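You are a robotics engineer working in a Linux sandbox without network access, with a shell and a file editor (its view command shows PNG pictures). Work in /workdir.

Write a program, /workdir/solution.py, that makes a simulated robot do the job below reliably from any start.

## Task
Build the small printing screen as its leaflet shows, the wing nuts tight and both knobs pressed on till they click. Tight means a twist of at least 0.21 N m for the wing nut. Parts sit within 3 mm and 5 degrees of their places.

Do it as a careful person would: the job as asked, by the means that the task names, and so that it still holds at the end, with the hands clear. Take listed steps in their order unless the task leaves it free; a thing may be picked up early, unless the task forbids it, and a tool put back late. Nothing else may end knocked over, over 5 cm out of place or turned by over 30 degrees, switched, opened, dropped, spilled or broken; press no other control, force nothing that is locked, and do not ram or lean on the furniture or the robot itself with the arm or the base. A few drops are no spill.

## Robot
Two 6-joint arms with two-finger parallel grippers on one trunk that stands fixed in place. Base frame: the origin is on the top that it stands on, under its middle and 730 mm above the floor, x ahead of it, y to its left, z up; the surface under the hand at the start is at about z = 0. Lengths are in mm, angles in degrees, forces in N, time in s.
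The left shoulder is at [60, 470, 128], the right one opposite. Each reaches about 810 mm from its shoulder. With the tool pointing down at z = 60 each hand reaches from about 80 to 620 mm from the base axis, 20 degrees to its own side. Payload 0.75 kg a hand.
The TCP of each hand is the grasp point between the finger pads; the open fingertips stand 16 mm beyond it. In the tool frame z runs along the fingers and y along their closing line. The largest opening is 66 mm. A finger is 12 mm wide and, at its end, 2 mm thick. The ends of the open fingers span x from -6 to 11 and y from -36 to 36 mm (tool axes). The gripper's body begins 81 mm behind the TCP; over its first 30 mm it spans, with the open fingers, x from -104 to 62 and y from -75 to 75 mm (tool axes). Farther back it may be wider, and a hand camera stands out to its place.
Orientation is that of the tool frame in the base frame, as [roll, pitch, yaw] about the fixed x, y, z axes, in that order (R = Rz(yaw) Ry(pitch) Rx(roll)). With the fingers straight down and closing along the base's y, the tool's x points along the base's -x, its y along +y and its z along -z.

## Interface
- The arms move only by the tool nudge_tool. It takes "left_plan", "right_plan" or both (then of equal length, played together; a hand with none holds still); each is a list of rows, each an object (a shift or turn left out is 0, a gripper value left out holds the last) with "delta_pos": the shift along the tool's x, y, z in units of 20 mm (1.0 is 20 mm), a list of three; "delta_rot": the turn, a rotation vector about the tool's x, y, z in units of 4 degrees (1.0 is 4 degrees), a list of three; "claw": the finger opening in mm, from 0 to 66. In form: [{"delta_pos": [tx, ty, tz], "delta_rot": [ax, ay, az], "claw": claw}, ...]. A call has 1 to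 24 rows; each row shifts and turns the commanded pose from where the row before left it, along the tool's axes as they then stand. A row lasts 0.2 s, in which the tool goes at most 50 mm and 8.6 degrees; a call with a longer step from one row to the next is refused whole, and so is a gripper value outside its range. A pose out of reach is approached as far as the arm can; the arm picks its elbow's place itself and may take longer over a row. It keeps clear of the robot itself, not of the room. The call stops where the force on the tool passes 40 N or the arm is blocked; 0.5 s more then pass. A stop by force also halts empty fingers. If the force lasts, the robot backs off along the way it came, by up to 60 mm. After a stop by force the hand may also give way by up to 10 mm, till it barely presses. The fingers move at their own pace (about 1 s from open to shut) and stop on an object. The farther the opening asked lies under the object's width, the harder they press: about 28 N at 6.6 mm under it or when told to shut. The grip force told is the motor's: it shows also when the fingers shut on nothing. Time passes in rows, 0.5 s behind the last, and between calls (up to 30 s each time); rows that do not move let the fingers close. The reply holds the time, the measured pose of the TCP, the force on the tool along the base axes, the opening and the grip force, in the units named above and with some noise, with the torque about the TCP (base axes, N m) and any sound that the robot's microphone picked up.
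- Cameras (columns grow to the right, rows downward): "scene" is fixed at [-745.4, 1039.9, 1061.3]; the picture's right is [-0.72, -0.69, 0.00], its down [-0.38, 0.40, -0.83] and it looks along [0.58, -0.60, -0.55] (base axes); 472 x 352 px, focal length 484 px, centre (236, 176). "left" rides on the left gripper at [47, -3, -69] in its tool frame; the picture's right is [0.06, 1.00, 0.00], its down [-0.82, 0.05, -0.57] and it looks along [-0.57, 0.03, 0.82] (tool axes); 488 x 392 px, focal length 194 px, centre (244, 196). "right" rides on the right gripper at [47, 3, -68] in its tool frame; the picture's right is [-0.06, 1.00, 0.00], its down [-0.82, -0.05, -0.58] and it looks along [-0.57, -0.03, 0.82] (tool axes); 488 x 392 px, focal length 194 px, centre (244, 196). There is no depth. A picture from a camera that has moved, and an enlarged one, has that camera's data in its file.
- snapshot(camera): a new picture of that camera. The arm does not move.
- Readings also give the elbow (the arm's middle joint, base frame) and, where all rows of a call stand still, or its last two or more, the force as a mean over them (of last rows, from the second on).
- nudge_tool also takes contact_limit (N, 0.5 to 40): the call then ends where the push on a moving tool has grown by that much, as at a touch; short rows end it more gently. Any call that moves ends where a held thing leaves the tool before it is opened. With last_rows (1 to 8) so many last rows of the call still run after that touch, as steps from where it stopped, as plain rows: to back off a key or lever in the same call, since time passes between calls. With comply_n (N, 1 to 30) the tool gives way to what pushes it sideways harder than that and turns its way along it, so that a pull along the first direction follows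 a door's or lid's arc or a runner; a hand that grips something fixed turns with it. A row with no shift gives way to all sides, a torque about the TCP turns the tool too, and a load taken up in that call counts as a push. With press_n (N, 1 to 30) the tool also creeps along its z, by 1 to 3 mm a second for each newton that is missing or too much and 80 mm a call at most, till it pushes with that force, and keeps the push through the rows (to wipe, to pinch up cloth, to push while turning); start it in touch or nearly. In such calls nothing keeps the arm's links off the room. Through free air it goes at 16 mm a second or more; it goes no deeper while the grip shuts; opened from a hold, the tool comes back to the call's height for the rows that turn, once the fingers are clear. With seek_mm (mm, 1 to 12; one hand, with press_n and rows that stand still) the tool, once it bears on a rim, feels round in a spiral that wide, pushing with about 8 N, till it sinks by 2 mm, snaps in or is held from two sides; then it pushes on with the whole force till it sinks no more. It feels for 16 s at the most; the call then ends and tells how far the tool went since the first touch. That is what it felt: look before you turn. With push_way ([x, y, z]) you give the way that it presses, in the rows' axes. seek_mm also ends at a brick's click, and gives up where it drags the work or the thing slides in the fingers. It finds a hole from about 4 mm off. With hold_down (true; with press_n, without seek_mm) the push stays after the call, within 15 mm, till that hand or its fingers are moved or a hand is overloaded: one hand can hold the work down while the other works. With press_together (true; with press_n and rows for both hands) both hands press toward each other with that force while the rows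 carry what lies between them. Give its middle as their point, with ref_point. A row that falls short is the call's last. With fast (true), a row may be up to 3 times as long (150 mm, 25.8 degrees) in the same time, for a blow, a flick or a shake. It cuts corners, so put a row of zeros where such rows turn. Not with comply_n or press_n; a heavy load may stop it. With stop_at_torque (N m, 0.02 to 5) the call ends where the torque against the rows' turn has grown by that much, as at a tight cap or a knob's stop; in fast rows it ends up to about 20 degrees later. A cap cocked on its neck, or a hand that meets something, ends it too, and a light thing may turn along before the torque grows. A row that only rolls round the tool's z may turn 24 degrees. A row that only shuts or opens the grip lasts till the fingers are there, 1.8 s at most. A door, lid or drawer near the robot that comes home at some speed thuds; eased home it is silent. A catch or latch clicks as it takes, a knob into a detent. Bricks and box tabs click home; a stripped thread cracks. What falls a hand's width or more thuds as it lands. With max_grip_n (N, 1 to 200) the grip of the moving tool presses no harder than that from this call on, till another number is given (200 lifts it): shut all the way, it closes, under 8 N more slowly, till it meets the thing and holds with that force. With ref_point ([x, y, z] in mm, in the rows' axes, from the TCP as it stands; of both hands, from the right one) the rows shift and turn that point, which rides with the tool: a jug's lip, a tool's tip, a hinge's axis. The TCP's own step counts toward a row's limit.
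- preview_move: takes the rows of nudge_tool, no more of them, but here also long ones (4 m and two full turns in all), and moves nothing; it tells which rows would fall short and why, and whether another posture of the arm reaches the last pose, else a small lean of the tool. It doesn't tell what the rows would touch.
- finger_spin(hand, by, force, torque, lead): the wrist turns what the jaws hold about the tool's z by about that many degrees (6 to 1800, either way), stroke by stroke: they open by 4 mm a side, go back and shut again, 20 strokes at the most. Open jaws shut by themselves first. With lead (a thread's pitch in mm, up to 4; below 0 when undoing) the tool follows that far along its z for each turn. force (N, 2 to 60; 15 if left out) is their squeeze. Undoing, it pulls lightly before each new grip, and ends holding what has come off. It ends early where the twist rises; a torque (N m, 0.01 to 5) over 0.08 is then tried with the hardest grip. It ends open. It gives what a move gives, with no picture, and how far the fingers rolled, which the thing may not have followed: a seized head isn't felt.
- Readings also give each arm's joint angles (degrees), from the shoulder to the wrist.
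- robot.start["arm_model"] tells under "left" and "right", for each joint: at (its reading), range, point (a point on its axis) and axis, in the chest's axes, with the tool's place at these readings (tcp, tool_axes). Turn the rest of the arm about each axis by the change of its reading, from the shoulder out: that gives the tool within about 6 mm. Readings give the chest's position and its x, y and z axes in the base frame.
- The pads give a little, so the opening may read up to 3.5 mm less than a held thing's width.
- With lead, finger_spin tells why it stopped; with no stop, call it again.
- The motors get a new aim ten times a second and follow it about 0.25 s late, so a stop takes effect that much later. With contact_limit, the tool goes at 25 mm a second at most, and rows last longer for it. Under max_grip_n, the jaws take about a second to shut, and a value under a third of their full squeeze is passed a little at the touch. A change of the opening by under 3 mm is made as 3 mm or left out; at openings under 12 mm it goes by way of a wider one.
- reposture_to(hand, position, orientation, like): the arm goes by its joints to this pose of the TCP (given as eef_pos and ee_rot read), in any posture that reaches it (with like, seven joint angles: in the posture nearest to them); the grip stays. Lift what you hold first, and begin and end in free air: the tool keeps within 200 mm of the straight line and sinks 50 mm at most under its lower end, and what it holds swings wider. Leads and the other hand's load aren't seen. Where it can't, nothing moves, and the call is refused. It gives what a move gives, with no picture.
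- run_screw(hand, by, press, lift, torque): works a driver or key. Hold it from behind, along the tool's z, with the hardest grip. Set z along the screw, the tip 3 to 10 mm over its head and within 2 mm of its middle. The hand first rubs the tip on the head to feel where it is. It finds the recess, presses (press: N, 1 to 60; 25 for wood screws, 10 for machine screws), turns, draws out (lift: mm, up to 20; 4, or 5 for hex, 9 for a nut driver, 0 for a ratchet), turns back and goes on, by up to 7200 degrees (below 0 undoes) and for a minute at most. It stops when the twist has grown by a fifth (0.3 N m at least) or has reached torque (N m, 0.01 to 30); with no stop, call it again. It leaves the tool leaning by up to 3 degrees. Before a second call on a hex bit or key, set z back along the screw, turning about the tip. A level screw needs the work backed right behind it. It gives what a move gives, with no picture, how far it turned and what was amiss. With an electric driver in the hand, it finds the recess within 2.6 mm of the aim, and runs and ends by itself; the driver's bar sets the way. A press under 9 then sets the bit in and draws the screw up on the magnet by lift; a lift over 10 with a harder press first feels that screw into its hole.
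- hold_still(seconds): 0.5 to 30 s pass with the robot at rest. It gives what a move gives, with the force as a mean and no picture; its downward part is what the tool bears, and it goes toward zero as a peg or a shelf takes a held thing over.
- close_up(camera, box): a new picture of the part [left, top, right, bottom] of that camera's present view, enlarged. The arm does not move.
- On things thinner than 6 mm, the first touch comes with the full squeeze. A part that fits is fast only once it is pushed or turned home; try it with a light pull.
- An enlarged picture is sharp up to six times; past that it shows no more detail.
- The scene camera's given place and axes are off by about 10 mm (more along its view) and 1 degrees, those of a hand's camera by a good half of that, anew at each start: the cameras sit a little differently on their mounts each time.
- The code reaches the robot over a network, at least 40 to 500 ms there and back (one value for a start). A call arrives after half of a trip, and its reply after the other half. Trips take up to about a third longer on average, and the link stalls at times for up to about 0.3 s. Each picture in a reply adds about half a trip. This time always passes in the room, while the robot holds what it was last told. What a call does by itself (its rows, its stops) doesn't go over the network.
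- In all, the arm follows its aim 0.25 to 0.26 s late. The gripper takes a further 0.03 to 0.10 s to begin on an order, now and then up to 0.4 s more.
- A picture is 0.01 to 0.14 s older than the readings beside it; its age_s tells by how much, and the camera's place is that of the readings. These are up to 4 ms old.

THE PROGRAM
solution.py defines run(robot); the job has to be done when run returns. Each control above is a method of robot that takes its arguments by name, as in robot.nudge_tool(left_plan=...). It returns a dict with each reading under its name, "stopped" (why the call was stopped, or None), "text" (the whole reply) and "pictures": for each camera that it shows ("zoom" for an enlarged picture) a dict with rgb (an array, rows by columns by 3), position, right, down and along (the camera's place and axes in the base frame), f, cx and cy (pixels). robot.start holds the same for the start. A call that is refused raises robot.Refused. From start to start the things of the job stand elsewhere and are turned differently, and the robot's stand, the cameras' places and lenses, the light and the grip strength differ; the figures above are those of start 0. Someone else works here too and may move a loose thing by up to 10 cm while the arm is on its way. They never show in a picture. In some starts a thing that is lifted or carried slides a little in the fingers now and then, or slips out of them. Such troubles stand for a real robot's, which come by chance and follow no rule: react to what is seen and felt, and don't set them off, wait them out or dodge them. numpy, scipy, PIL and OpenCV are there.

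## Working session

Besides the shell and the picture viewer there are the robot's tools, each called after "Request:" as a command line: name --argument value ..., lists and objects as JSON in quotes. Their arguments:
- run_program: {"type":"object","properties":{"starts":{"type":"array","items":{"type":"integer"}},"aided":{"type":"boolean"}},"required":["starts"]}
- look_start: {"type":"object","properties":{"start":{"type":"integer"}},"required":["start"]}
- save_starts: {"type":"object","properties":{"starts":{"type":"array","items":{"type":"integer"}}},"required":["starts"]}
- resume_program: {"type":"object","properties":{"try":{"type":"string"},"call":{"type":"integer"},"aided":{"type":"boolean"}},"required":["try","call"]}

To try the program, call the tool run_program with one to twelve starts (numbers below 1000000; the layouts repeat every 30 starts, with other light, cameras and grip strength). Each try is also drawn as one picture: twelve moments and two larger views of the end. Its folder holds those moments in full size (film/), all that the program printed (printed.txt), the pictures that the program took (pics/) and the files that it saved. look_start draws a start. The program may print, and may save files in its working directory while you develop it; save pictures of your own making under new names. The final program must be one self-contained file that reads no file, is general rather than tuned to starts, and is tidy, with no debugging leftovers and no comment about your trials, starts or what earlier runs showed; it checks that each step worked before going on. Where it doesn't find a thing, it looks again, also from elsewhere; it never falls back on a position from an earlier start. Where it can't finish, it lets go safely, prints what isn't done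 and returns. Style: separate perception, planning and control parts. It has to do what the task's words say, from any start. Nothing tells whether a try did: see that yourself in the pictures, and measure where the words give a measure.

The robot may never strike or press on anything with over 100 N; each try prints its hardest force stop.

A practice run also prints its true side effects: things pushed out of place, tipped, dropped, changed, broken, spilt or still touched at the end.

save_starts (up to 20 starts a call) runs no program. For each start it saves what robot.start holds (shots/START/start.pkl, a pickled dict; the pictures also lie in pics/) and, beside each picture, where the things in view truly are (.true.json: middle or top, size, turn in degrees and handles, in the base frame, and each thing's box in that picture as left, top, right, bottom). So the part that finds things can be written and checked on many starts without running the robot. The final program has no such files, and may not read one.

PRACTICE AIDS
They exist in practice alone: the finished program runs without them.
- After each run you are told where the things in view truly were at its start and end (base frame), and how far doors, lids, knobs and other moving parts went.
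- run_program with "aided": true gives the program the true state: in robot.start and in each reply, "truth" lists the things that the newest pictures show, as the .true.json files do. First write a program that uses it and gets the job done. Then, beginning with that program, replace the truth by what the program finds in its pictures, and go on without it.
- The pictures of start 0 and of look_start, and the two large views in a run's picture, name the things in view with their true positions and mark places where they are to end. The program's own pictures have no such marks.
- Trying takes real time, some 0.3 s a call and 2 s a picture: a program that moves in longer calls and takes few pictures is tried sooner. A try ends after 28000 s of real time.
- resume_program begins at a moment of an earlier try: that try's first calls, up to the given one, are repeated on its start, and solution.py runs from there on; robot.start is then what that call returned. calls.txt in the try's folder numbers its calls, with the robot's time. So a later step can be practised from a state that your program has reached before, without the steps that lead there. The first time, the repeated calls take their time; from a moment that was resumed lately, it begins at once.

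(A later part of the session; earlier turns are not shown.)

```bash
cd /workdir/dev && python3 - <<'E'
s=open('world.py').read()
s=s.replace("if tr.seat is not None: p.seat,p.pose,p.fast=tr.seat,tr.goal,True\n        else: p.pose=tr.at_rest","if tr.seat is not None: p.seat,p.pose,p.fast=tr.seat,tr.goal,True; P.used_spots.clear()\n        else: p.pose=tr.at_rest; P.used_spots.append(p.middle[:2])")
s=s.replace("wall=min(-585,min(p.outline()[:,1].min() for p in sc.parts)-25)","low=min(p.outline()[:,1].min() for p in sc.parts); can=[t['centre'][1] for t in layout(n) if t['name'] in('can','glue can nozzle')]\n    wall=can[0]-1152 if can else -584 if low>-530 else -684 if low>-630 else -784")
open('world.py','w').write(s)
E
timeout 570 python3 world.py 2>&1 | sort -n | cut -c1-210
```

```text
0 9s | Lm1 Lm2 | Rm3 Rp10 Lm3 | Lm2 Lm2 Lm10 | Re27 Rm8 Re24 Rm6 Re41 Rp6 Lm6 | Rm0 Rp0 Lm0
1 46s | Lm2 Lp7 Rm5 | Rm2 Lm18 | <l 47,48,18> Lm2 Lm2 Lm10 Lp4 Rm0 | Re25 Rm6 Re89 Re25 Rm8 Re25 Rp8 Lm6 Re25 Rp9 Lm7 | Rm2 Rm9
2 81s | Lm3 Lm5 | Rm10 Rp32 Lm30 | <l 26,-31,80> Lm2 Lm3 Lm11 Lp4 Rm0 | Re88 Re87 Re24 Rm5 Re24 Rm5 Re24 Rp6 Lm5 Re89 Re24 Rp7 Lm6 | Rm0 Rp1 Lm1
3 26s | Lm3 Lm4 | Lm12 Rm25 | <l 33,-31,-6> Lm3 Lm3 Lm9 Lm17 | Re27 Rm5 Re27 Rm7 Re24 Rp6 Lm6 Re24 Rp8 Lm7 | Rm9 Rm10
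4 27s | Lm3 Rm21 | Rm3 Rp4 Lm1 | <l -43,-32,4> Lm2 Lm4 Lm13 Lp4 Rm1 | Re24 Rm4 Re23 Rm6 | Rm0 Rp4 Lm1
5 60s | Lm3 Lm11 | Rm14 Rp37 Lm32 | <l 54,-80,1> Lm2 Lm2 Lm10 Lm18 | Re38 Rm6 Re86 Re24 Rm7 Re93 Re24 Rp7 Lm6 | Rm2 Rm9
6 27s | Lm1 Lm5 | Rm2 Rp8 Lm2 | Lm2 Lm3 Lm11 Lm19 | Re24 Rm5 Re33 Rm6 Re86 Re24 Rp6 Lm5 Re27 Rp7 Lm7 | Rm1 Lm8
7 45s | Lm2 Lm11 | Rm3 Rp5 Lm2 | <l 2,-8,22> Lm2 Lm3 Lm10 Lp4 Rm1 | Re40 Rm6 Re30 Rm9 Re95 Re24 Rp7 Lm6 | Rm1 Rm9
8 52s | Lm3 Lp7 Rm4 | Rm4 Rm16 | <l 20,25,3> Lm3 Lm3 Lm10 | Re86 Re24 Rm6 Re29 Rm7 Re24 Rp7 Lm6 Re24 Rp8 Lm7 | Rm1 Rm9
9 17s | Lm5 Lm14 | Rm2 Rm13 | Lm1 Lm2 Lp3 Rm0 Lp4 Rm0 | Re87 Re24 Rm4 Re25 Rm7 Re24 Rm7 | Rm1 Rm11
10 28s | Lm3 Lm15 | Rm2 Rm16 | Lm2 Lm3 Lm18 Lp4 Rm0 | Re27 Rm5 Re24 Rm6 Re89 Re24 Rm8 Re85 Re24 Rp9 Lm8 | Rm0 Rm9
11 31s | Lm2 Lm6 | Rm3 Rp5 Lm3 | Lm2 Lm2 Lm14 Lp4 Rm0 | Re31 Rm4 Re92 Re24 Rm7 Re26 Rp7 Lm6 Re128 Re23 Rp7 Lm7 | Lm8 Lm17
12 33s | Lm2 Lm4 | Rm4 Rm13 | Lm2 Lm2 Lm3 Lm15 | Re24 Rm4 Re24 Rm6 Re89 Re24 Rp6 Lm5 Re94 Re24 Rp8 Lm7 | Rm5 Lm17
13 32s | Lm2 Lm11 | Rm6 Rm23 | <l -33,-51,9> Lm2 Lm5 Lm11 Lp11 Rm3 | Re33 Rm6 Re33 Rm8 Le88 Le24 Lm4 | Rm11 Rm25
14 38s | Lm11 Lm31 | Rm4 Rm14 | <r 88,84,6> Lm3 Lm3 Lm10 Lm17 | Re35 Rm4 Re24 Rm5 Re88 Re24 Rp5 Lm5 Re34 Rp9 Lm7 | Rm0 Rp2 Lm0
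15 29s | Lm2 Lm10 | Rm4 Rp59 Lm2 | <r 19,-9,6> Lm2 Lm2 Lm10 Lp4 Rm0 | Re35 Rm5 Re28 Rm6 Re24 Rp6 Lm5 Re32 Rp7 Lm6 | Rm0 Rp2 Lm0
16 26s | Lm4 Lp5 Rm2 | Rm9 Rm11 | <r 29,14,-19> Lm3 Lm3 Lm10 Lm18 | Re24 Rm6 Re30 Rm7 Re24 Rp7 Lm6 | Rm1 Rm10
17 26s | Lm4 Rm16 | Rm3 Rm10 | <r 76,94,-5> Lm1 Lm1 Lm11 Lp5 Rm3 | Re30 Rm4 Re24 Rm8 Re26 Rp7 Lm6 | Rm0 Rm32
18 7s | Lm8 Lm10 | Rm2 Rm15 | Lm1 Lm2 Lm16 Lp3 Rm0 | Re28 Rm7 Re23 Rm7 Re22 Rp7 Lm6 | Rm0 Rm19
19 28s | Lm3 Lm12 | Rm9 Rm19 | <r 19,-13,76> Lm2 Lm3 Lm11 Lp4 Rm0 | Re23 Rm4 Re25 Rm5 Re27 Rp6 Lm5 | Rm1 Rm17
20 9s | Lm2 Lm6 | Rm3 Lm8 | Lm2 Lm3 Lm11 Lm18 | Re31 Rm8 Re24 Rm5 Re24 Rp6 Lm5 Re24 Rp7 Lm6 | Rm0 Rm26
21 45s | Lm1 Lm11 | Rm8 Rm14 | <l -42,-23,27> Lm2 Lm5 Lm11 Lp6 Rm3 | Re27 Rm6 Re23 Rm8 Re23 Rp5 Lm5 Re91 Re24 Rp9 Lm8 | Rm0 Rm19
22 49s | Lm2 Lm11 | Rm1 Rm23 | <l -29,-30,-2> Lm3 Lm3 Lm5 Lm18 | Re30 Rm8 Re41 Rm10 Re104 Re24 Rp6 Lm5 Re125 Re23 Rp7 Lm6 | Rm1 Rm15
23 57s | Lm2 Lm16 | Rm0 Rm5 | <r -26,21,7> Lm2 Lm5 Lm9 Lp3 Rm0 | Re27 Rm4 Re88 Re24 Rm4 Re134 Re24 Rp7 Lm6 | Rm0 Rm12
24 28s | Lm3 Lm7 | Rm12 Lm20 | <r 68,-9,-33> Lm2 Lm2 Lm10 Lm18 | Re27 Rm7 Re27 Rm7 Re27 Rp7 Lm6 Re24 Rp8 Lm7 | Rm2 Rm9
25 44s | Rm7 Rp79 Rm3 | Rm2 Rm39 | <r 99,228,0> Lm1 Lm4 Lm8 Lp3 Rm0 | Re28 Rm6 Re28 Rm6 Re23 Rp7 Lm6 Re128 Re24 Rp8 Lm7 | Rm0 Rm9
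26 32s | Lm3 Lp8 Rm7 | Rm2 Rp10 Lm8 | <l -58,-36,-27> Lm2 Lm5 Lm11 Lp6 Rm3 | Re23 Rm6 Re24 Rm8 Re132 Re23 Rp5 Lm5 | Rm0 Rm17
27 9s | Lm3 Lp71 Rm4 | Rm4 Lm13 | Lm2 Lm3 Lm12 Lp3 Rm0 | Re27 Rm8 Re31 Rm8 Re27 Rp7 Lm6 Re24 Rp9 Lm8 | Rm0 Rm3
28 29s | Lm4 Rm10 | Rm8 Rp27 Rm27 | <r 69,-13,-13> Lm1 Lm2 Lm9 | Re38 Rm6 Re30 Rm7 Re23 Rp7 Lm6 Re91 Re24 Rp8 Lm7 | Rm2 Rm10
29 21s | Lm2 Lm6 | Rm0 Lm15 | <l 68,-31,28> Lm2 Lm2 Lm10 Lm18 | Re25 Rm6 Re24 Rm8 | Rm1 Rm9
```

```bash
cd /workdir && python3 dev/build.py dev/few.py dev/wrap.py
```

```text
(no output)
```

Request:
run_program --starts '[2,4,6,9,11,12,13,14]'

```text
start 2: the program ran to its end; ended at 2319 s after 1590 calls; force stops 0; side effects: none; picture: runs/053_start2/film.png
truly, at the start (base frame, mm): stencil panel middle [264.0, 31.0, 15.0], turned -180.0 degrees; long frame bar middle [398.0, 215.0, 10.0], turned -5.0 degrees; short frame bar middle [340.0, -186.0, 16.0], turned 11.0 degrees; long frame bar middle [410.0, 284.0, 10.0], turned 2.0 degrees; short frame bar middle [212.0, -263.0, 16.0], turned 3.0 degrees; washer middle [332.0, 446.0, 18.0], turned -95.0 degrees; washer middle [327.0, 386.0, 18.0], turned -95.0 degrees; washer middle [402.0, 440.0, 18.0], turned -95.0 degrees; washer middle [396.0, 380.0, 18.0], turned -95.0 degrees; lifting knob middle [247.0, -379.0, 15.0], turned -110.0 degrees; lifting knob middle [352.0, -273.0, 15.0], turned -95.0 degrees; wing nut middle [444.0, -80.0, 7.0], turned 176.0 degrees; wing nut middle [578.0, -270.0, 7.0], turned 162.0 degrees; wing nut middle [418.0, -475.0, 7.0], turned -128.0 degrees; wing nut middle [310.0, -398.0, 7.0], turned -99.0 degrees; washer rest middle [364.0, 413.0, 9.0], turned -95.0 degrees
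truly, at the end (base frame, mm): stencil panel middle [294.0, 45.0, 15.0], turned 177.0 degrees; long frame bar middle [289.0, -41.0, 12.0], turned -3.0 degrees; short frame bar middle [410.0, 38.0, 18.0], turned 87.0 degrees; long frame bar middle [298.0, 131.0, 12.0], turned -3.0 degrees; short frame bar middle [178.0, 51.0, 18.0], turned 87.0 degrees; washer middle [405.0, -47.0, 23.0], turned -130.0 degrees; washer middle [414.0, 124.0, 23.0], turned -131.0 degrees; lifting knob middle [178.0, 51.0, 37.0], turned -20.0 degrees; lifting knob middle [410.0, 38.0, 37.0], turned -36.0 degrees; wing nut middle [414.0, 125.0, 33.0], turned 77.0 degrees; wing nut middle [182.0, 137.0, 33.0], turned 45.0 degrees; wing nut middle [405.0, -47.0, 33.0], turned -18.0 degrees; glue can nozzle middle [450.0, 568.0, 147.0], slid to -0.0 (shut 0.0, open 3.0); washer rest middle [364.0, 413.0, 9.0], turned -95.0 degrees; can middle [450.0, 568.0, 68.0], turned -90.0 degrees; calico middle [298.0, 623.0, 1.0], its own corners [[214.0, 711.0, 1.0], [209.0, 544.0, 1.0], [376.0, 537.0, 1.0], [382.0, 704.0, 1.0]], 100% lying open
truly, parts that move: glue can nozzle slides from 0 (shut) to 3 (open) mm: -0 at the start, -0 to -0 on the way, -0 at the end
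Trying again: stopped in row 2 (right hand): the held thing left the tool; the commanded pose is now the measured one.

start 4: the program ran to its end; ended at 2517 s after 1904 calls; force stops 0; side effects: none; picture: runs/053_start4/film.png
truly, at the start (base frame, mm): stencil panel middle [413.0, 32.0, 15.0], turned 76.0 degrees; long frame bar middle [167.0, 2.0, 10.0], turned -115.0 degrees; short frame bar middle [436.0, -167.0, 16.0], turned -11.0 degrees; long frame bar middle [342.0, 279.0, 10.0], turned 6.0 degrees; short frame bar middle [400.0, -248.0, 16.0], turned 3.0 degrees; washer middle [332.0, 466.0, 18.0], turned -112.0 degrees; washer middle [309.0, 411.0, 18.0], turned -112.0 degrees; washer middle [397.0, 439.0, 18.0], turned -112.0 degrees; washer middle [374.0, 384.0, 18.0], turned -112.0 degrees; lifting knob middle [251.0, -259.0, 15.0], turned 47.0 degrees; lifting knob middle [460.0, -482.0, 15.0], turned -103.0 degrees; wing nut middle [254.0, -373.0, 7.0], turned -25.0 degrees; wing nut middle [402.0, -351.0, 7.0], turned 20.0 degrees; washer rest middle [353.0, 425.0, 9.0], turned -112.0 degrees; screen leaflet middle [684.0, 20.0, 133.0], turned -90.0 degrees; glue can nozzle middle [450.0, 568.0, 147.0], slid to -0.0 (shut 0.0, open 3.0)
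truly, at the end (base frame, mm): stencil panel middle [368.0, -11.0, 15.0], turned 81.0 degrees; long frame bar middle [453.0, -25.0, 12.0], turned 81.0 degrees; short frame bar middle [387.0, 103.0, 18.0], turned 171.0 degrees; long frame bar middle [283.0, 3.0, 12.0], turned -99.0 degrees; short frame bar middle [349.0, -125.0, 18.0], turned -9.0 degrees; washer middle [471.0, 89.0, 23.0], turned -117.0 degrees; lifting knob middle [387.0, 103.0, 37.0], turned 63.0 degrees; lifting knob middle [349.0, -125.0, 37.0], turned -51.0 degrees; wing nut middle [472.0, 89.0, 33.0], turned 70.0 degrees; wing nut middle [434.0, -140.0, 33.0], turned -19.0 degrees; glue can nozzle middle [450.0, 568.0, 147.0], slid to -0.0 (shut 0.0, open 3.0); washer rest middle [353.0, 425.0, 9.0], turned -112.0 degrees; can middle [450.0, 568.0, 68.0], turned -90.0 degrees; calico middle [298.0, 623.0, 1.0], its own corners [[215.0, 711.0, 1.0], [210.0, 544.0, 1.0], [376.0, 537.0, 1.0], [382.0, 704.0, 1.0]], 100% lying open; tray middle [460.0, 668.0, 10.0], turned -90.0 degrees
truly, parts that move: glue can nozzle slides from 0 (shut) to 3 (open) mm: -0 at the start, -0 to -0 on the way, -0 at the end
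Trying again: a washer is not where it was.
Trying again: the fingers did not close on a washer.
Trying again: the fingers did not close on a washer.

start 6: the program ran to its end; ended at 2818 s after 1869 calls; force stops 0; side effects: none; picture: runs/053_start6/film.png
truly, at the start (base frame, mm): stencil panel middle [321.0, 23.0, 15.0], turned -90.0 degrees; long frame bar middle [378.0, 191.0, 10.0], turned -1.0 degrees; short frame bar middle [494.0, -297.0, 16.0], turned -136.0 degrees; long frame bar middle [303.0, 291.0, 10.0], turned -9.0 degrees; short frame bar middle [206.0, -299.0, 16.0], turned 170.0 degrees; washer middle [310.0, 468.0, 18.0], turned -86.0 degrees; washer middle [314.0, 408.0, 18.0], turned -86.0 degrees; washer middle [380.0, 472.0, 18.0], turned -86.0 degrees; washer middle [384.0, 413.0, 18.0], turned -86.0 degrees; lifting knob middle [497.0, 74.0, 15.0], turned -8.0 degrees; lifting knob middle [299.0, -225.0, 15.0], turned -31.0 degrees; wing nut middle [317.0, -168.0, 7.0], turned 53.0 degrees; wing nut middle [558.0, -450.0, 7.0], turned 162.0 degrees; wing nut middle [356.0, -383.0, 7.0], turned -163.0 degrees; wing nut middle [471.0, -108.0, 7.0], turned -170.0 degrees; washer rest middle [347.0, 440.0, 9.0], turned -86.0 degrees
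truly, at the end (base frame, mm): stencil panel middle [312.0, 7.0, 15.0], turned -88.0 degrees; long frame bar middle [398.0, 8.0, 12.0], turned -89.0 degrees; short frame bar middle [314.0, -110.0, 18.0], turned -179.0 degrees; long frame bar middle [226.0, 4.0, 12.0], turned -88.0 degrees; short frame bar middle [308.0, 123.0, 18.0], turned 2.0 degrees; washer middle [223.0, 120.0, 23.0], turned -148.0 degrees; washer middle [401.0, -107.0, 23.0], turned -117.0 degrees; washer middle [394.0, 125.0, 23.0], turned -148.0 degrees; lifting knob middle [308.0, 123.0, 37.0], turned -41.0 degrees; lifting knob middle [314.0, -110.0, 37.0], turned -30.0 degrees; wing nut middle [395.0, 125.0, 33.0], turned 79.0 degrees; wing nut middle [401.0, -107.0, 33.0], turned -16.0 degrees; wing nut middle [229.0, -112.0, 33.0], turned -12.0 degrees; wing nut middle [223.0, 120.0, 33.0], turned 47.0 degrees; washer rest middle [347.0, 440.0, 9.0], turned -86.0 degrees; calico middle [298.0, 623.0, 1.0], its own corners [[215.0, 711.0, 1.0], [210.0, 544.0, 1.0], [376.0, 537.0, 1.0], [382.0, 704.0, 1.0]], 100% lying open
truly, parts that move: glue can nozzle slides from 0 (shut) to 3 (open) mm: -0 at the start, -0 to -0 on the way, -0 at the end
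Trying again: the fingers did not close on a wing nut.
Trying again: the fingers did not close on a wing nut.
Trying again: no wing nut is in sight and within reach.

start 9: the program ran to its end; ended at 1118 s after 985 calls; force stops 0; side effects: none; picture: runs/053_start9/film.png
truly, at the start (base frame, mm): stencil panel middle [362.0, -45.0, 15.0], turned -79.0 degrees; long frame bar middle [340.0, 152.0, 10.0], turned 6.0 degrees; short frame bar middle [431.0, -241.0, 16.0], turned 2.0 degrees; long frame bar middle [368.0, 231.0, 10.0], turned -176.0 degrees; short frame bar middle [361.0, -385.0, 16.0], turned -39.0 degrees; washer middle [280.0, 377.0, 18.0], turned -77.0 degrees; washer middle [293.0, 318.0, 18.0], turned -77.0 degrees; washer middle [348.0, 393.0, 18.0], turned -77.0 degrees; washer middle [362.0, 334.0, 18.0], turned -77.0 degrees; lifting knob middle [266.0, -522.0, 15.0], turned -128.0 degrees; lifting knob middle [624.0, -437.0, 15.0], turned -138.0 degrees; wing nut middle [172.0, -363.0, 7.0], turned 146.0 degrees; wing nut middle [155.0, -310.0, 7.0], turned -114.0 degrees; wing nut middle [541.0, -307.0, 7.0], turned 65.0 degrees; screen leaflet middle [664.0, -22.0, 133.0], turned -91.0 degrees; washer rest middle [321.0, 355.0, 9.0], turned -77.0 degrees
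truly, at the end (base frame, mm): stencil panel middle [365.0, -54.0, 15.0], turned -78.0 degrees; long frame bar middle [281.0, -72.0, 12.0], turned -78.0 degrees; short frame bar middle [390.0, -168.0, 18.0], turned 12.0 degrees; long frame bar middle [450.0, -35.0, 12.0], turned -77.0 degrees; short frame bar middle [339.0, 67.0, 28.0], turned -168.0 degrees; washer middle [280.0, 377.0, 18.0], turned -77.0 degrees; washer middle [293.0, 318.0, 18.0], turned -77.0 degrees; washer middle [348.0, 393.0, 18.0], turned -77.0 degrees; washer middle [362.0, 334.0, 18.0], turned -77.0 degrees; lifting knob middle [266.0, -522.0, 15.0], turned -128.0 degrees; lifting knob middle [624.0, -437.0, 15.0], turned -138.0 degrees; wing nut middle [496.0, -532.0, 7.0], turned 74.0 degrees; wing nut middle [172.0, -363.0, 7.0], turned 146.0 degrees; wing nut middle [155.0, -310.0, 7.0], turned -114.0 degrees; wing nut middle [541.0, -307.0, 7.0], turned 65.0 degrees; glue can nozzle middle [450.0, 518.0, 147.0], slid to -0.0 (shut 0.0, open 3.0)
truly, parts that move: glue can nozzle slides from 0 (shut) to 3 (open) mm: -0 at the start, -0 to -0 on the way, -0 at the end
Trying again: a short bar does not sit right.
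Trying again: no short bar is in sight and within reach.
Trying again: no short bar is in sight and within reach.
Trying again: no short bar is in sight and within reach.
Trying again: no short bar is in sight and within reach.
Trying again: no short bar is in sight and within reach.
Trying again: no short bar is in sight and within reach.
Not done: 1 of the short bars.
Not done: 4 of the washers.
Not done: 4 of the wing nuts.
Not done: 2 of the knobs.

start 11: the program ran to its end; ended at 2715 s after 1953 calls; force stops 0; side effects: none; picture: runs/053_start11/film.png
truly, at the start (base frame, mm): stencil panel middle [302.0, -3.0, 15.0], turned -85.0 degrees; long frame bar middle [248.0, 191.0, 10.0], turned 177.0 degrees; short frame bar middle [323.0, -177.0, 16.0], turned 1.0 degrees; long frame bar middle [346.0, 264.0, 10.0], turned 9.0 degrees; short frame bar middle [267.0, -270.0, 16.0], turned 156.0 degrees; washer middle [350.0, 420.0, 18.0], turned -79.0 degrees; washer middle [361.0, 361.0, 18.0], turned -79.0 degrees; washer middle [419.0, 433.0, 18.0], turned -79.0 degrees; washer middle [430.0, 374.0, 18.0], turned -79.0 degrees; lifting knob middle [512.0, 57.0, 15.0], turned -71.0 degrees; lifting knob middle [451.0, 43.0, 15.0], turned -150.0 degrees; wing nut middle [529.0, -135.0, 7.0], turned 39.0 degrees; wing nut middle [450.0, -158.0, 7.0], turned 92.0 degrees; wing nut middle [98.0, -258.0, 7.0], turned 2.0 degrees; wing nut middle [612.0, -237.0, 7.0], turned -38.0 degrees; washer rest middle [390.0, 397.0, 9.0], turned -79.0 degrees
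truly, at the end (base frame, mm): stencil panel middle [281.0, -10.0, 15.0], turned -91.0 degrees; long frame bar middle [367.0, -12.0, 12.0], turned 88.0 degrees; short frame bar middle [278.0, -126.0, 18.0], turned -1.0 degrees; long frame bar middle [195.0, -8.0, 12.0], turned -92.0 degrees; short frame bar middle [285.0, 106.0, 18.0], turned -1.0 degrees; washer middle [198.0, 108.0, 23.0], turned -174.0 degrees; washer middle [364.0, -128.0, 23.0], turned -121.0 degrees; lifting knob middle [278.0, -126.0, 37.0], turned -94.0 degrees; lifting knob middle [285.0, 106.0, 37.0], turned -82.0 degrees; wing nut middle [198.0, 108.0, 33.0], turned 44.0 degrees; wing nut middle [193.0, -124.0, 33.0], turned -15.0 degrees; wing nut middle [370.0, 104.0, 33.0], turned -102.0 degrees; wing nut middle [364.0, -128.0, 33.0], turned -12.0 degrees; glue can nozzle middle [450.0, 568.0, 147.0], slid to -0.0 (shut 0.0, open 3.0); washer rest middle [390.0, 397.0, 9.0], turned -79.0 degrees; can middle [450.0, 568.0, 68.0], turned -90.0 degrees
truly, parts that move: glue can nozzle slides from 0 (shut) to 3 (open) mm: -0 at the start, -0 to -0 on the way, -0 at the end
Trying again: stopped in row 1 (right hand): the held thing left the tool; the commanded pose is now the measured one.
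Trying again: the fingers did not close on a wing nut.
Trying again: a knob does not sit right.

start 12: the program ran to its end; ended at 3327 s after 2138 calls; force stops 0; side effects: none; picture: runs/053_start12/film.png
truly, at the start (base frame, mm): stencil panel middle [325.0, 53.0, 15.0], turned -12.0 degrees; long frame bar middle [400.0, 226.0, 10.0], turned -3.0 degrees; short frame bar middle [404.0, -194.0, 16.0], turned 1.0 degrees; long frame bar middle [361.0, 290.0, 10.0], turned 5.0 degrees; short frame bar middle [518.0, -442.0, 16.0], turned 36.0 degrees; washer middle [215.0, 422.0, 18.0], turned -91.0 degrees; washer middle [214.0, 362.0, 18.0], turned -91.0 degrees; washer middle [285.0, 421.0, 18.0], turned -91.0 degrees; washer middle [284.0, 361.0, 18.0], turned -91.0 degrees; lifting knob middle [238.0, -205.0, 15.0], turned 151.0 degrees; lifting knob middle [127.0, -28.0, 15.0], turned -176.0 degrees; wing nut middle [348.0, -318.0, 7.0], turned 117.0 degrees; wing nut middle [142.0, -273.0, 7.0], turned 42.0 degrees; wing nut middle [230.0, -400.0, 7.0], turned 27.0 degrees; wing nut middle [553.0, -160.0, 7.0], turned 75.0 degrees; washer rest middle [249.0, 391.0, 9.0], turned -91.0 degrees
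truly, at the end (base frame, mm): stencil panel middle [324.0, 52.0, 15.0], turned -17.0 degrees; long frame bar middle [349.0, 135.0, 12.0], turned -17.0 degrees; short frame bar middle [435.0, 19.0, 18.0], turned -107.0 degrees; long frame bar middle [300.0, -30.0, 12.0], turned -17.0 degrees; short frame bar middle [212.0, 85.0, 18.0], turned 73.0 degrees; washer middle [410.0, -64.0, 23.0], turned 11.0 degrees; washer middle [459.0, 102.0, 23.0], turned -23.0 degrees; lifting knob middle [212.0, 85.0, 37.0], turned 161.0 degrees; lifting knob middle [435.0, 19.0, 37.0], turned -77.0 degrees; wing nut middle [188.0, 3.0, 33.0], turned 1.0 degrees; wing nut middle [410.0, -64.0, 33.0], turned -32.0 degrees; wing nut middle [460.0, 101.0, 33.0], turned -116.0 degrees; glue can nozzle middle [450.0, 568.0, 147.0], slid to -0.0 (shut 0.0, open 3.0); washer rest middle [249.0, 391.0, 9.0], turned -91.0 degrees; can middle [450.0, 568.0, 68.0], turned -90.0 degrees; calico middle [298.0, 623.0, 1.0], its own corners [[215.0, 711.0, 1.0], [210.0, 544.0, 1.0], [376.0, 537.0, 1.0], [382.0, 704.0, 1.0]], 100% lying open
truly, parts that move: glue can nozzle slides from 0 (shut) to 3 (open) mm: -0 at the start, -0 to -0 on the way, -0 at the end
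Trying again: the hand fell short of a pose.
Trying again: no wing nut is in sight and within reach.
Trying again: stopped in row 1 (right hand): the held thing left the tool; the commanded pose is now the measured one.

start 13: the program ran to its end; ended at 2620 s after 2195 calls; force stops 0; side effects: none; picture: runs/053_start13/film.png
truly, at the start (base frame, mm): stencil panel middle [383.0, 51.0, 15.0], turned 171.0 degrees; long frame bar middle [383.0, 230.0, 10.0], turned 2.0 degrees; short frame bar middle [423.0, -145.0, 16.0], turned -13.0 degrees; long frame bar middle [363.0, 307.0, 10.0], turned -4.0 degrees; short frame bar middle [474.0, -406.0, 16.0], turned -2.0 degrees; washer middle [226.0, 460.0, 18.0], turned -107.0 degrees; washer middle [209.0, 402.0, 18.0], turned -107.0 degrees; washer middle [293.0, 439.0, 18.0], turned -107.0 degrees; washer middle [276.0, 382.0, 18.0], turned -107.0 degrees; lifting knob middle [160.0, -353.0, 15.0], turned -173.0 degrees; lifting knob middle [626.0, -293.0, 15.0], turned 136.0 degrees; wing nut middle [251.0, -166.0, 7.0], turned -85.0 degrees; wing nut middle [370.0, -237.0, 7.0], turned -46.0 degrees; wing nut middle [188.0, 15.0, 7.0], turned 137.0 degrees; washer rest middle [251.0, 421.0, 9.0], turned -107.0 degrees; screen leaflet middle [662.0, -3.0, 133.0], turned -95.0 degrees
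truly, at the end (base frame, mm): stencil panel middle [334.0, -21.0, 15.0], turned 174.0 degrees; long frame bar middle [325.0, -106.0, 12.0], turned 174.0 degrees; short frame bar middle [449.0, -32.0, 18.0], turned 84.0 degrees; long frame bar middle [343.0, 65.0, 12.0], turned -6.0 degrees; short frame bar middle [218.0, -9.0, 18.0], turned 84.0 degrees; washer middle [210.0, -95.0, 23.0], turned -151.0 degrees; washer middle [440.0, -118.0, 23.0], turned 3.0 degrees; washer middle [458.0, 53.0, 23.0], turned -20.0 degrees; washer middle [227.0, 76.0, 23.0], turned -170.0 degrees; lifting knob middle [449.0, -32.0, 37.0], turned -32.0 degrees; lifting knob middle [218.0, -9.0, 37.0], turned 131.0 degrees; wing nut middle [441.0, -118.0, 33.0], turned -49.0 degrees; wing nut middle [227.0, 77.0, 33.0], turned -166.0 degrees; wing nut middle [210.0, -95.0, 33.0], turned -136.0 degrees; wing nut middle [458.0, 53.0, 33.0], turned -106.0 degrees; glue can nozzle middle [450.0, 568.0, 147.0], slid to -0.0 (shut 0.0, open 3.0)
truly, parts that move: glue can nozzle slides from 0 (shut) to 3 (open) mm: -0 at the start, -0 to -0 on the way, -0 at the end
Trying again: the panel is not where it was.
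Trying again: the panel is not where it was.
Trying again: the panel is not where it was.
Trying again: a part slipped out of the fingers.
Trying again: a knob does not sit right.

start 14: the program ran to its end; ended at 3033 s after 2398 calls; force stops 0; side effects: none; picture: runs/053_start14/film.png
truly, at the start (base frame, mm): stencil panel middle [202.0, -64.0, 15.0], turned -106.0 degrees; long frame bar middle [353.0, 186.0, 10.0], turned 169.0 degrees; short frame bar middle [472.0, -244.0, 16.0], turned -90.0 degrees; long frame bar middle [413.0, 278.0, 10.0], turned -5.0 degrees; short frame bar middle [537.0, -94.0, 16.0], turned -99.0 degrees; washer middle [401.0, 430.0, 18.0], turned -101.0 degrees; washer middle [390.0, 371.0, 18.0], turned -101.0 degrees; washer middle [470.0, 417.0, 18.0], turned -101.0 degrees; washer middle [459.0, 358.0, 18.0], turned -101.0 degrees; lifting knob middle [403.0, -63.0, 15.0], turned -144.0 degrees; lifting knob middle [360.0, -484.0, 15.0], turned 42.0 degrees; wing nut middle [391.0, -366.0, 7.0], turned 53.0 degrees; wing nut middle [379.0, -167.0, 7.0], turned -51.0 degrees; wing nut middle [131.0, -301.0, 7.0], turned -91.0 degrees; wing nut middle [487.0, -525.0, 7.0], turned 145.0 degrees; washer rest middle [430.0, 394.0, 9.0], turned -101.0 degrees
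truly, at the end (base frame, mm): stencil panel middle [280.0, 15.0, 15.0], turned -95.0 degrees; long frame bar middle [194.0, 23.0, 12.0], turned -95.0 degrees; short frame bar middle [270.0, -101.0, 18.0], turned 175.0 degrees; long frame bar middle [366.0, 8.0, 12.0], turned 85.0 degrees; short frame bar middle [290.0, 131.0, 18.0], turned -5.0 degrees; washer middle [356.0, -108.0, 23.0], turned 124.0 degrees; washer middle [205.0, 138.0, 23.0], turned -137.0 degrees; washer middle [185.0, -93.0, 23.0], turned -118.0 degrees; lifting knob middle [290.0, 131.0, 37.0], turned -67.0 degrees; lifting knob middle [270.0, -101.0, 37.0], turned 96.0 degrees; wing nut middle [376.0, 123.0, 33.0], turned 70.0 degrees; wing nut middle [184.0, -93.0, 33.0], turned 10.0 degrees; wing nut middle [356.0, -108.0, 33.0], turned 164.0 degrees; wing nut middle [204.0, 138.0, 33.0], turned 43.0 degrees; glue can nozzle middle [450.0, 568.0, 147.0], slid to -0.0 (shut 0.0, open 3.0); washer rest middle [430.0, 394.0, 9.0], turned -101.0 degrees
truly, parts that move: glue can nozzle slides from 0 (shut) to 3 (open) mm: -0 at the start, -0 to -0 on the way, -0 at the end
Trying again: stopped in row 6 (right hand): the held thing left the tool; the commanded pose is now the measured one.
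Trying again: a washer does not sit right.
Trying again: a washer is not where it was.
Trying again: a wing nut is not where it was.
Trying again: stopped in row 21 (right hand): the held thing left the tool; the commanded pose is now the measured one.
Trying again: stopped in row 16 (right hand): the held thing left the tool; the commanded pose is now the measured one.
Trying again: a wing nut is not down on its washer.
```

```bash
cd /workdir && ls && ls runs | tail -20 && wc -l src/*.py && cat dev/n.sh dev/o.sh
```

```text
__pycache__
dev
pics
runs
shots
solution.py
src
start0
051_start10
051_start25
051_start4
051_start7
052_start10
052_start2
052_start25
052_start3
052_start4
052_start5
052_start7
052_start8
053_start11
053_start12
053_start13
053_start14
053_start2
053_start4
053_start6
053_start9
   176 src/a_geometry.py
   198 src/b_models.py
   190 src/b_parts.py
   157 src/c_edges.py
   118 src/d_calibration.py
    65 src/e_detect.py
   153 src/e_map.py
   216 src/e_stock.py
   152 src/f_paths.py
   167 src/g_grips.py
   352 src/g_plan.py
   243 src/h_arm.py
   555 src/i_skills.py
   291 src/j_job.py
  3033 total
#!/bin/bash
# notes of a run with the number of the last call
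awk '/^[0-9]/{n=$1} /^#/{$1=""; print n $0} /^(Trace|  File|[A-Za-z]*Error)/{print}' $(ls -d /workdir/runs/$1* | head -1)/replies.txt | sed 's/  */ /g; s/\[ /[/g; s/ \]/]/g; s/\.\([] ]\)/\1/g' | awk -v a=${2:-0} -v b=${3:-99999} '$1+0>=a && $1+0<=b || $1+0==0' | cut -c1-${4:-260}
#!/bin/bash
# overview of a run
dev/n.sh $1 0 99999 150 | grep -E "SETBACK|transfer|Error|shift|offset" | awk '{ if ($2=="transfer") {printf "; %s %s %s", $1,substr($3,1,1),$4} else if ($2=="offset") printf "."; else if ($2=="shift") printf "; %s shift",$1; else {$2="!!"; printf "; %s", substr($0,1,60)} } END {print ""}'
```

```bash
cd /workdir && cat src/j_job.py
```

```text
# ======================================================================================
# The job
# ======================================================================================

MOST_STEPS, MOST_SETBACKS = 120, 10


class Job:
    def __init__(self, robot):
        self.robot, self.room, self.scene = robot, Room(), Scene()
        self.hands = {side: Hand(Arm(robot, side, self.room), self.scene) for side in SHOULDER}
        for hand in self.hands.values():
            hand.arm.pair = [each.arm for each in self.hands.values()]
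        self.planner = Planner(self.scene, self.room)
        self.surveys, self.suspects = 0, []

    def hand(self, side):
        """The hand that is to work next, with the other one out of its way."""
        self.hands[other(side)].park()
        self.hands[side].parked = False
        return self.hands[side]

    # ---- getting to know the robot and the table ----

    def find_stencil(self):
        """Roughly where the panel lies: by the first pictures, or else by a look over the table."""
        place = stencil_place([Picture(data, camera_pose(data)) for data in self.robot.start["pictures"].values()])
        for side in SHOULDER:
            if place is None:
                place = stencil_place(self.pictures_from(side, survey_poses(side, SURVEY_VIEWS, 0)))
        if place is None:
            raise Missed("the panel is not in sight")
        return place

    def learn_camera_mount(self, arm):
        for opening in (36, 28, 44):
            arm.set_grip(opening)
            around_fingers = np.array([(x, y, z) for x, z in ((26, 16), (-22, 5)) for y in (-42, 42)])
            quality = arm.calibration.fit_mount(arm.enlarged(around_fingers, arm.calibration.given_mount), arm.gap)
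            note('mount', quality)
            if quality > 0.75:
                break
        arm.set_grip(66)

    def look_from(self, hand, view):
        """A picture from a tool pose, or None where the arm doesn't get there."""
        try:
            if not hand.arm.in_step:
                hand.arm.sync()
            hand.arm.swing(view, rest=1)
        except Blocked as trouble:
            note('view blocked', trouble)
            return None
        return hand.arm.look()

    def calibrate_arms(self):
        """Learns both arms' errors by looking at the panel from many postures."""
        for hand in self.hands.values():
            hand.park()
        centre, sightings = self.find_stencil(), []
        calibrations = [hand.arm.calibration for hand in self.hands.values()]
        for side in SHOULDER:
            self.learn_camera_mount(self.hand(side).arm)
            for view in panel_views(self.room, side, centre):
                picture = self.look_from(self.hands[side], view)
                fit = picture and find_panel(picture, self.scene.panel)
                if fit:
                    sightings.append(Sighting(self.hands[side].arm.calibration, picture.q, picture.camera, fit))
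                    self.scene.panel, misses = calibrate(calibrations, sightings)
            note('calibrated', len(sightings), misses)
            self.room.joint_offsets[side] = self.hands[side].arm.calibration.errors[:6]
        if not sightings:
            raise Missed("the panel can't be made out")

    def pictures_from(self, side, views):
        """Pictures of the table from these tool poses."""
        hand = self.hand(side)
        hand.rise(115)
        hand.arm.set_grip(66)
        return [picture for picture in (self.look_from(hand, view) for view in views) if picture]

    def survey(self):
        """Looks over the whole table with both hands, from somewhat other places each time.

        The right hand also looks outward, as far as the wall is found to leave room for it.
        """
        vary = (0, 1, -1)[self.surveys % 3]
        self.surveys += 1
        pictures = [picture for side in SHOULDER for picture in self.pictures_from(side, survey_poses(side, SURVEY_VIEWS, vary))]
        outer = survey_poses("right", OUTER_VIEWS, vary)
        while True:
            views = [view for view in outer if self.room.reachable("right", view, 20)]
            outer = [view for view in outer if not self.room.reachable("right", view, 20)]
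            pictures += self.pictures_from("right", views) if views else []
            survey_table(self.scene, self.room, pictures)
            if not any(self.room.reachable("right", view, 20) for view in outer):
                break
        note('survey', self.scene.panel[:2, 3], yaw_of(self.scene.panel), 'wall', self.room.wall, *[f'{p.kind.name}{p.middle.round()}' for p in self.scene.loose()])

    # ---- single steps ----

    def inspect(self, part):
        """Looks closely at a roughly known part, and forgets it if it isn't there; tells whether it was."""
        scene = self.scene
        p = np.r_[part.middle[:2], scene.floor_under(part.middle, [part]) + 5]
        views = {side: viewing_pose(self.room, side, p, p[2] + 75) for side in SHOULDER}
        side = min(views, key=lambda side: views[side][0] + 8 * self.hands[side].parked)
        scene.parts = [known for known in scene.parts if known is not part]
        found = views[side][0] < np.inf and self.hand(side).inspect(part, views[side][1])
        twins = (known for known in scene.parts if known.seen_closely and known.kind is part.kind)
        if found and all(norm(part.middle - twin.middle) > 8 for twin in twins):
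            scene.parts.append(part)
            scene.adopt_seated()
        return part in scene.parts

    def check_suspects(self):
        """Looks at a place where something went wrong, till no more parts turn up there; tells whether it looked."""
        for kind, T in self.suspects:
            if all(norm((part.middle - T[:3, 3])[:2]) > 22 for part in self.scene.loose()):
                if not self.inspect(Part(kind, T, seen=False)):
                    self.suspects = [suspect for suspect in self.suspects if norm(suspect[1] - T) > 5]
                return True
        return False

    def carry_out(self, transfer):
        hand, part, kind = self.hand(transfer.side), transfer.part, transfer.part.kind
        note('transfer', transfer.side, kind.name, part.middle, 'tilt', tilt_of(part.pose), '->', transfer.seat, transfer.goal[:3, 3], tilt_of(transfer.goal), 'cost', transfer.cost, 'leans', tilt_of(transfer.grip.tool_for(part.pose)), tilt_of(transfer.grip.tool_for(transfer.goal)))
        seat, origin, lifted = inverse(self.scene.panel) @ transfer.goal, part.pose, False
        try:
            hand.take(part, transfer.grip)
            lifted = True
            if transfer.seat is None:
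                hand.put(transfer.goal, look=not transfer.grip.rough)
            else:
                hand.mount(transfer.seat, seat)
        except (Missed, Blocked):
            self.learn_from_failure(transfer, origin, lifted)
            raise
        if transfer.seat is None:
            self.planner.used_spots.append(apply(transfer.goal, kind.middle)[:2])
            part.pose = shift(*(part.middle - apply(transfer.goal, kind.middle))[:2]) @ transfer.at_rest
            part.seen_closely = kind in BARS
        else:
            self.planner.used_spots.clear()

    def learn_from_failure(self, transfer, origin, lifted):
        """Makes that grip and seat less favoured, and marks the place where a small part may have been left."""
        part, planner = transfer.part, self.planner
        planner.failed_poses.append(transfer.grip.tool_for(origin))
        planner.failed_seats += [(transfer.side, part.kind, transfer.seat)] * lifted
        if part.kind in SMALL_PARTS:
            part.seen_closely = part.seat is not None
            self.suspects.append((part.kind, levelled(transfer.goal if lifted else origin)))

    def clear_away(self, part, reserved):
        if not part.seen_closely:
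            return self.inspect(part)
        transfer = self.planner.clearing(part, reserved)
        if transfer is None:
            raise Missed(f"a {part.kind.name} in the way can't be moved")
        self.carry_out(transfer)

    def shift_panel(self):
        """Takes a step toward having the panel where both arms can work on it; tells whether there is a way."""
        plan = self.planner.panel_shift()
        if plan:
            pull, hit, swept = plan
            note('shift', pull.side, self.scene.panel[:2, 3], yaw_of(self.scene.panel), '->', pull.goal[:2, 3], yaw_of(pull.goal), len(hit))
            if hit:
                self.clear_away(hit[0], swept)
            else:
                self.hand(pull.side).pull_panel(pull.part, pull.grip, pull.goal)
        return bool(plan)

    def tighten(self, nut):
        """One hand holds the frame down while the other one screws the nut on."""
        scene, place = self.scene, nut.pose[:3, 3]
        side = self.planner.turning_arm(scene.panel, nut.seat) or min(SHOULDER, key=lambda side: radius_of(side, place))
        hand, helper = self.hand(side), self.hands[other(side)]
        hand.travel(hand.over_nut(nut, 90, NUT_GRIP_HEIGHT + 25, -65), 44)
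        steady = self.planner.steadying_pose(helper.side, scene.panel, place, scene.blocks())
        if steady is not None:
            helper.press_on(steady)
            helper.arm.dip(1, STEADYING_FORCE)
        hand.screw_down(nut, helper.keep_pressing if steady is not None else lambda: None)
        hand.rise()
        if steady is not None:
            helper.park()
        if not hand.sits_right(nut):
            nut.fast = False
            raise Missed("a wing nut is not down on its washer")

    def press_home(self, knob):
        side, tool = self.planner.pressing_pose(knob)
        self.hand(side).press_knob(knob, tool)

    def advance(self, kind):
        """Does the next thing toward having all parts of this kind on the panel and fast."""
        scene, planner = self.scene, self.planner
        if kind in SMALL_PARTS and not planner.workable(scene.panel, SMALL_PARTS) and self.shift_panel():
            return
        for part in scene.mounted(kind):
            if not part.fast:
                return self.tighten(part) if kind is NUT else self.press_home(part)
        obstacles = sorted(planner.in_the_way(kind), key=lambda part: part.kind is kind)
        if obstacles:
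            alone = [part.kind for part in obstacles] == [kind] and not self.suspects
            transfer = planner.mounting(obstacles[0]) if alone else None
            return self.carry_out(transfer) if transfer else self.clear_away(obstacles[0], cells_under(scene.panel, 130, 100))
        if self.check_suspects():
            return
        unknown = [part for part in scene.loose() if not part.seen_closely]
        for part in unknown:
            if part.kind is kind:
                return self.inspect(part)
        transfer = planner.next_transfer(kind)
        if transfer:
            return self.carry_out(transfer)
        if scene.loose(kind) and not planner.workable(scene.panel, [kind]) and self.shift_panel():
            return
        if unknown and (kind in SMALL_PARTS or scene.loose(kind)):
            return self.inspect(unknown[0])
        if scene.hints and kind in SMALL_PARTS and not scene.loose(kind):
            return self.inspect(scene.hints.pop(0))
        raise Missed(f"no {kind.name} is in sight and within reach")

    def come_free(self):
        """Puts back what a hand holds, and gets both hands clear."""
        for hand in sorted(self.hands.values(), key=lambda hand: hand.part is None):
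            if hand.part:
                try:
                    hand.check_hold()
                    hand.put(hand.origin)
                except (Missed, Blocked):
                    hand.part = None
            if not hand.parked:
                hand.arm.set_grip(np.clip(hand.arm.gap + 12, 20, 66))
                hand.rise(115)
        for hand in self.hands.values():
            hand.park()

    def do_stage(self, kind):
        """Mounts all parts of a kind, starting afresh after each setback; tells whether it got done."""
        setbacks, upset = 0, False
        for _ in range(MOST_STEPS):
            if not self.scene.unfinished_seats(kind) or setbacks > MOST_SETBACKS:
                break
            try:
                if upset:
                    self.come_free()
                    self.survey()
                    upset = False
                    continue
                checkpoint(self, kind.name.replace(' ', ''))
                self.advance(kind)
            except (Missed, Blocked) as trouble:
                note('SETBACK', trouble)
                print(f"Trying again: {trouble}.")
                setbacks, upset = setbacks + 1, True
        return not self.scene.unfinished_seats(kind)

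    def build(self):
        """Goes through the leaflet's steps as far as they can be done."""
        for kind in LEAFLET_ORDER:
            if not self.do_stage(kind):
                break

    def finish(self):
        """Lets go, draws both hands back, and tells what isn't done."""
        for _ in range(3):
            try:
                self.come_free()
                break
            except Blocked as trouble:
                print(f"The hands are not clear yet: {trouble}.")
        for kind in LEAFLET_ORDER:
            missing = len(self.scene.unfinished_seats(kind))
            if missing:
                print(f"Not done: {missing} of the {kind.name}s.")


def run(robot):
    job = Job(robot)
    try:
        job.calibrate_arms()
        job.survey()
        job.build()
    except (Missed, Blocked) as trouble:
        print(f"Giving up: {trouble}.")
    finally:
        job.finish()
```

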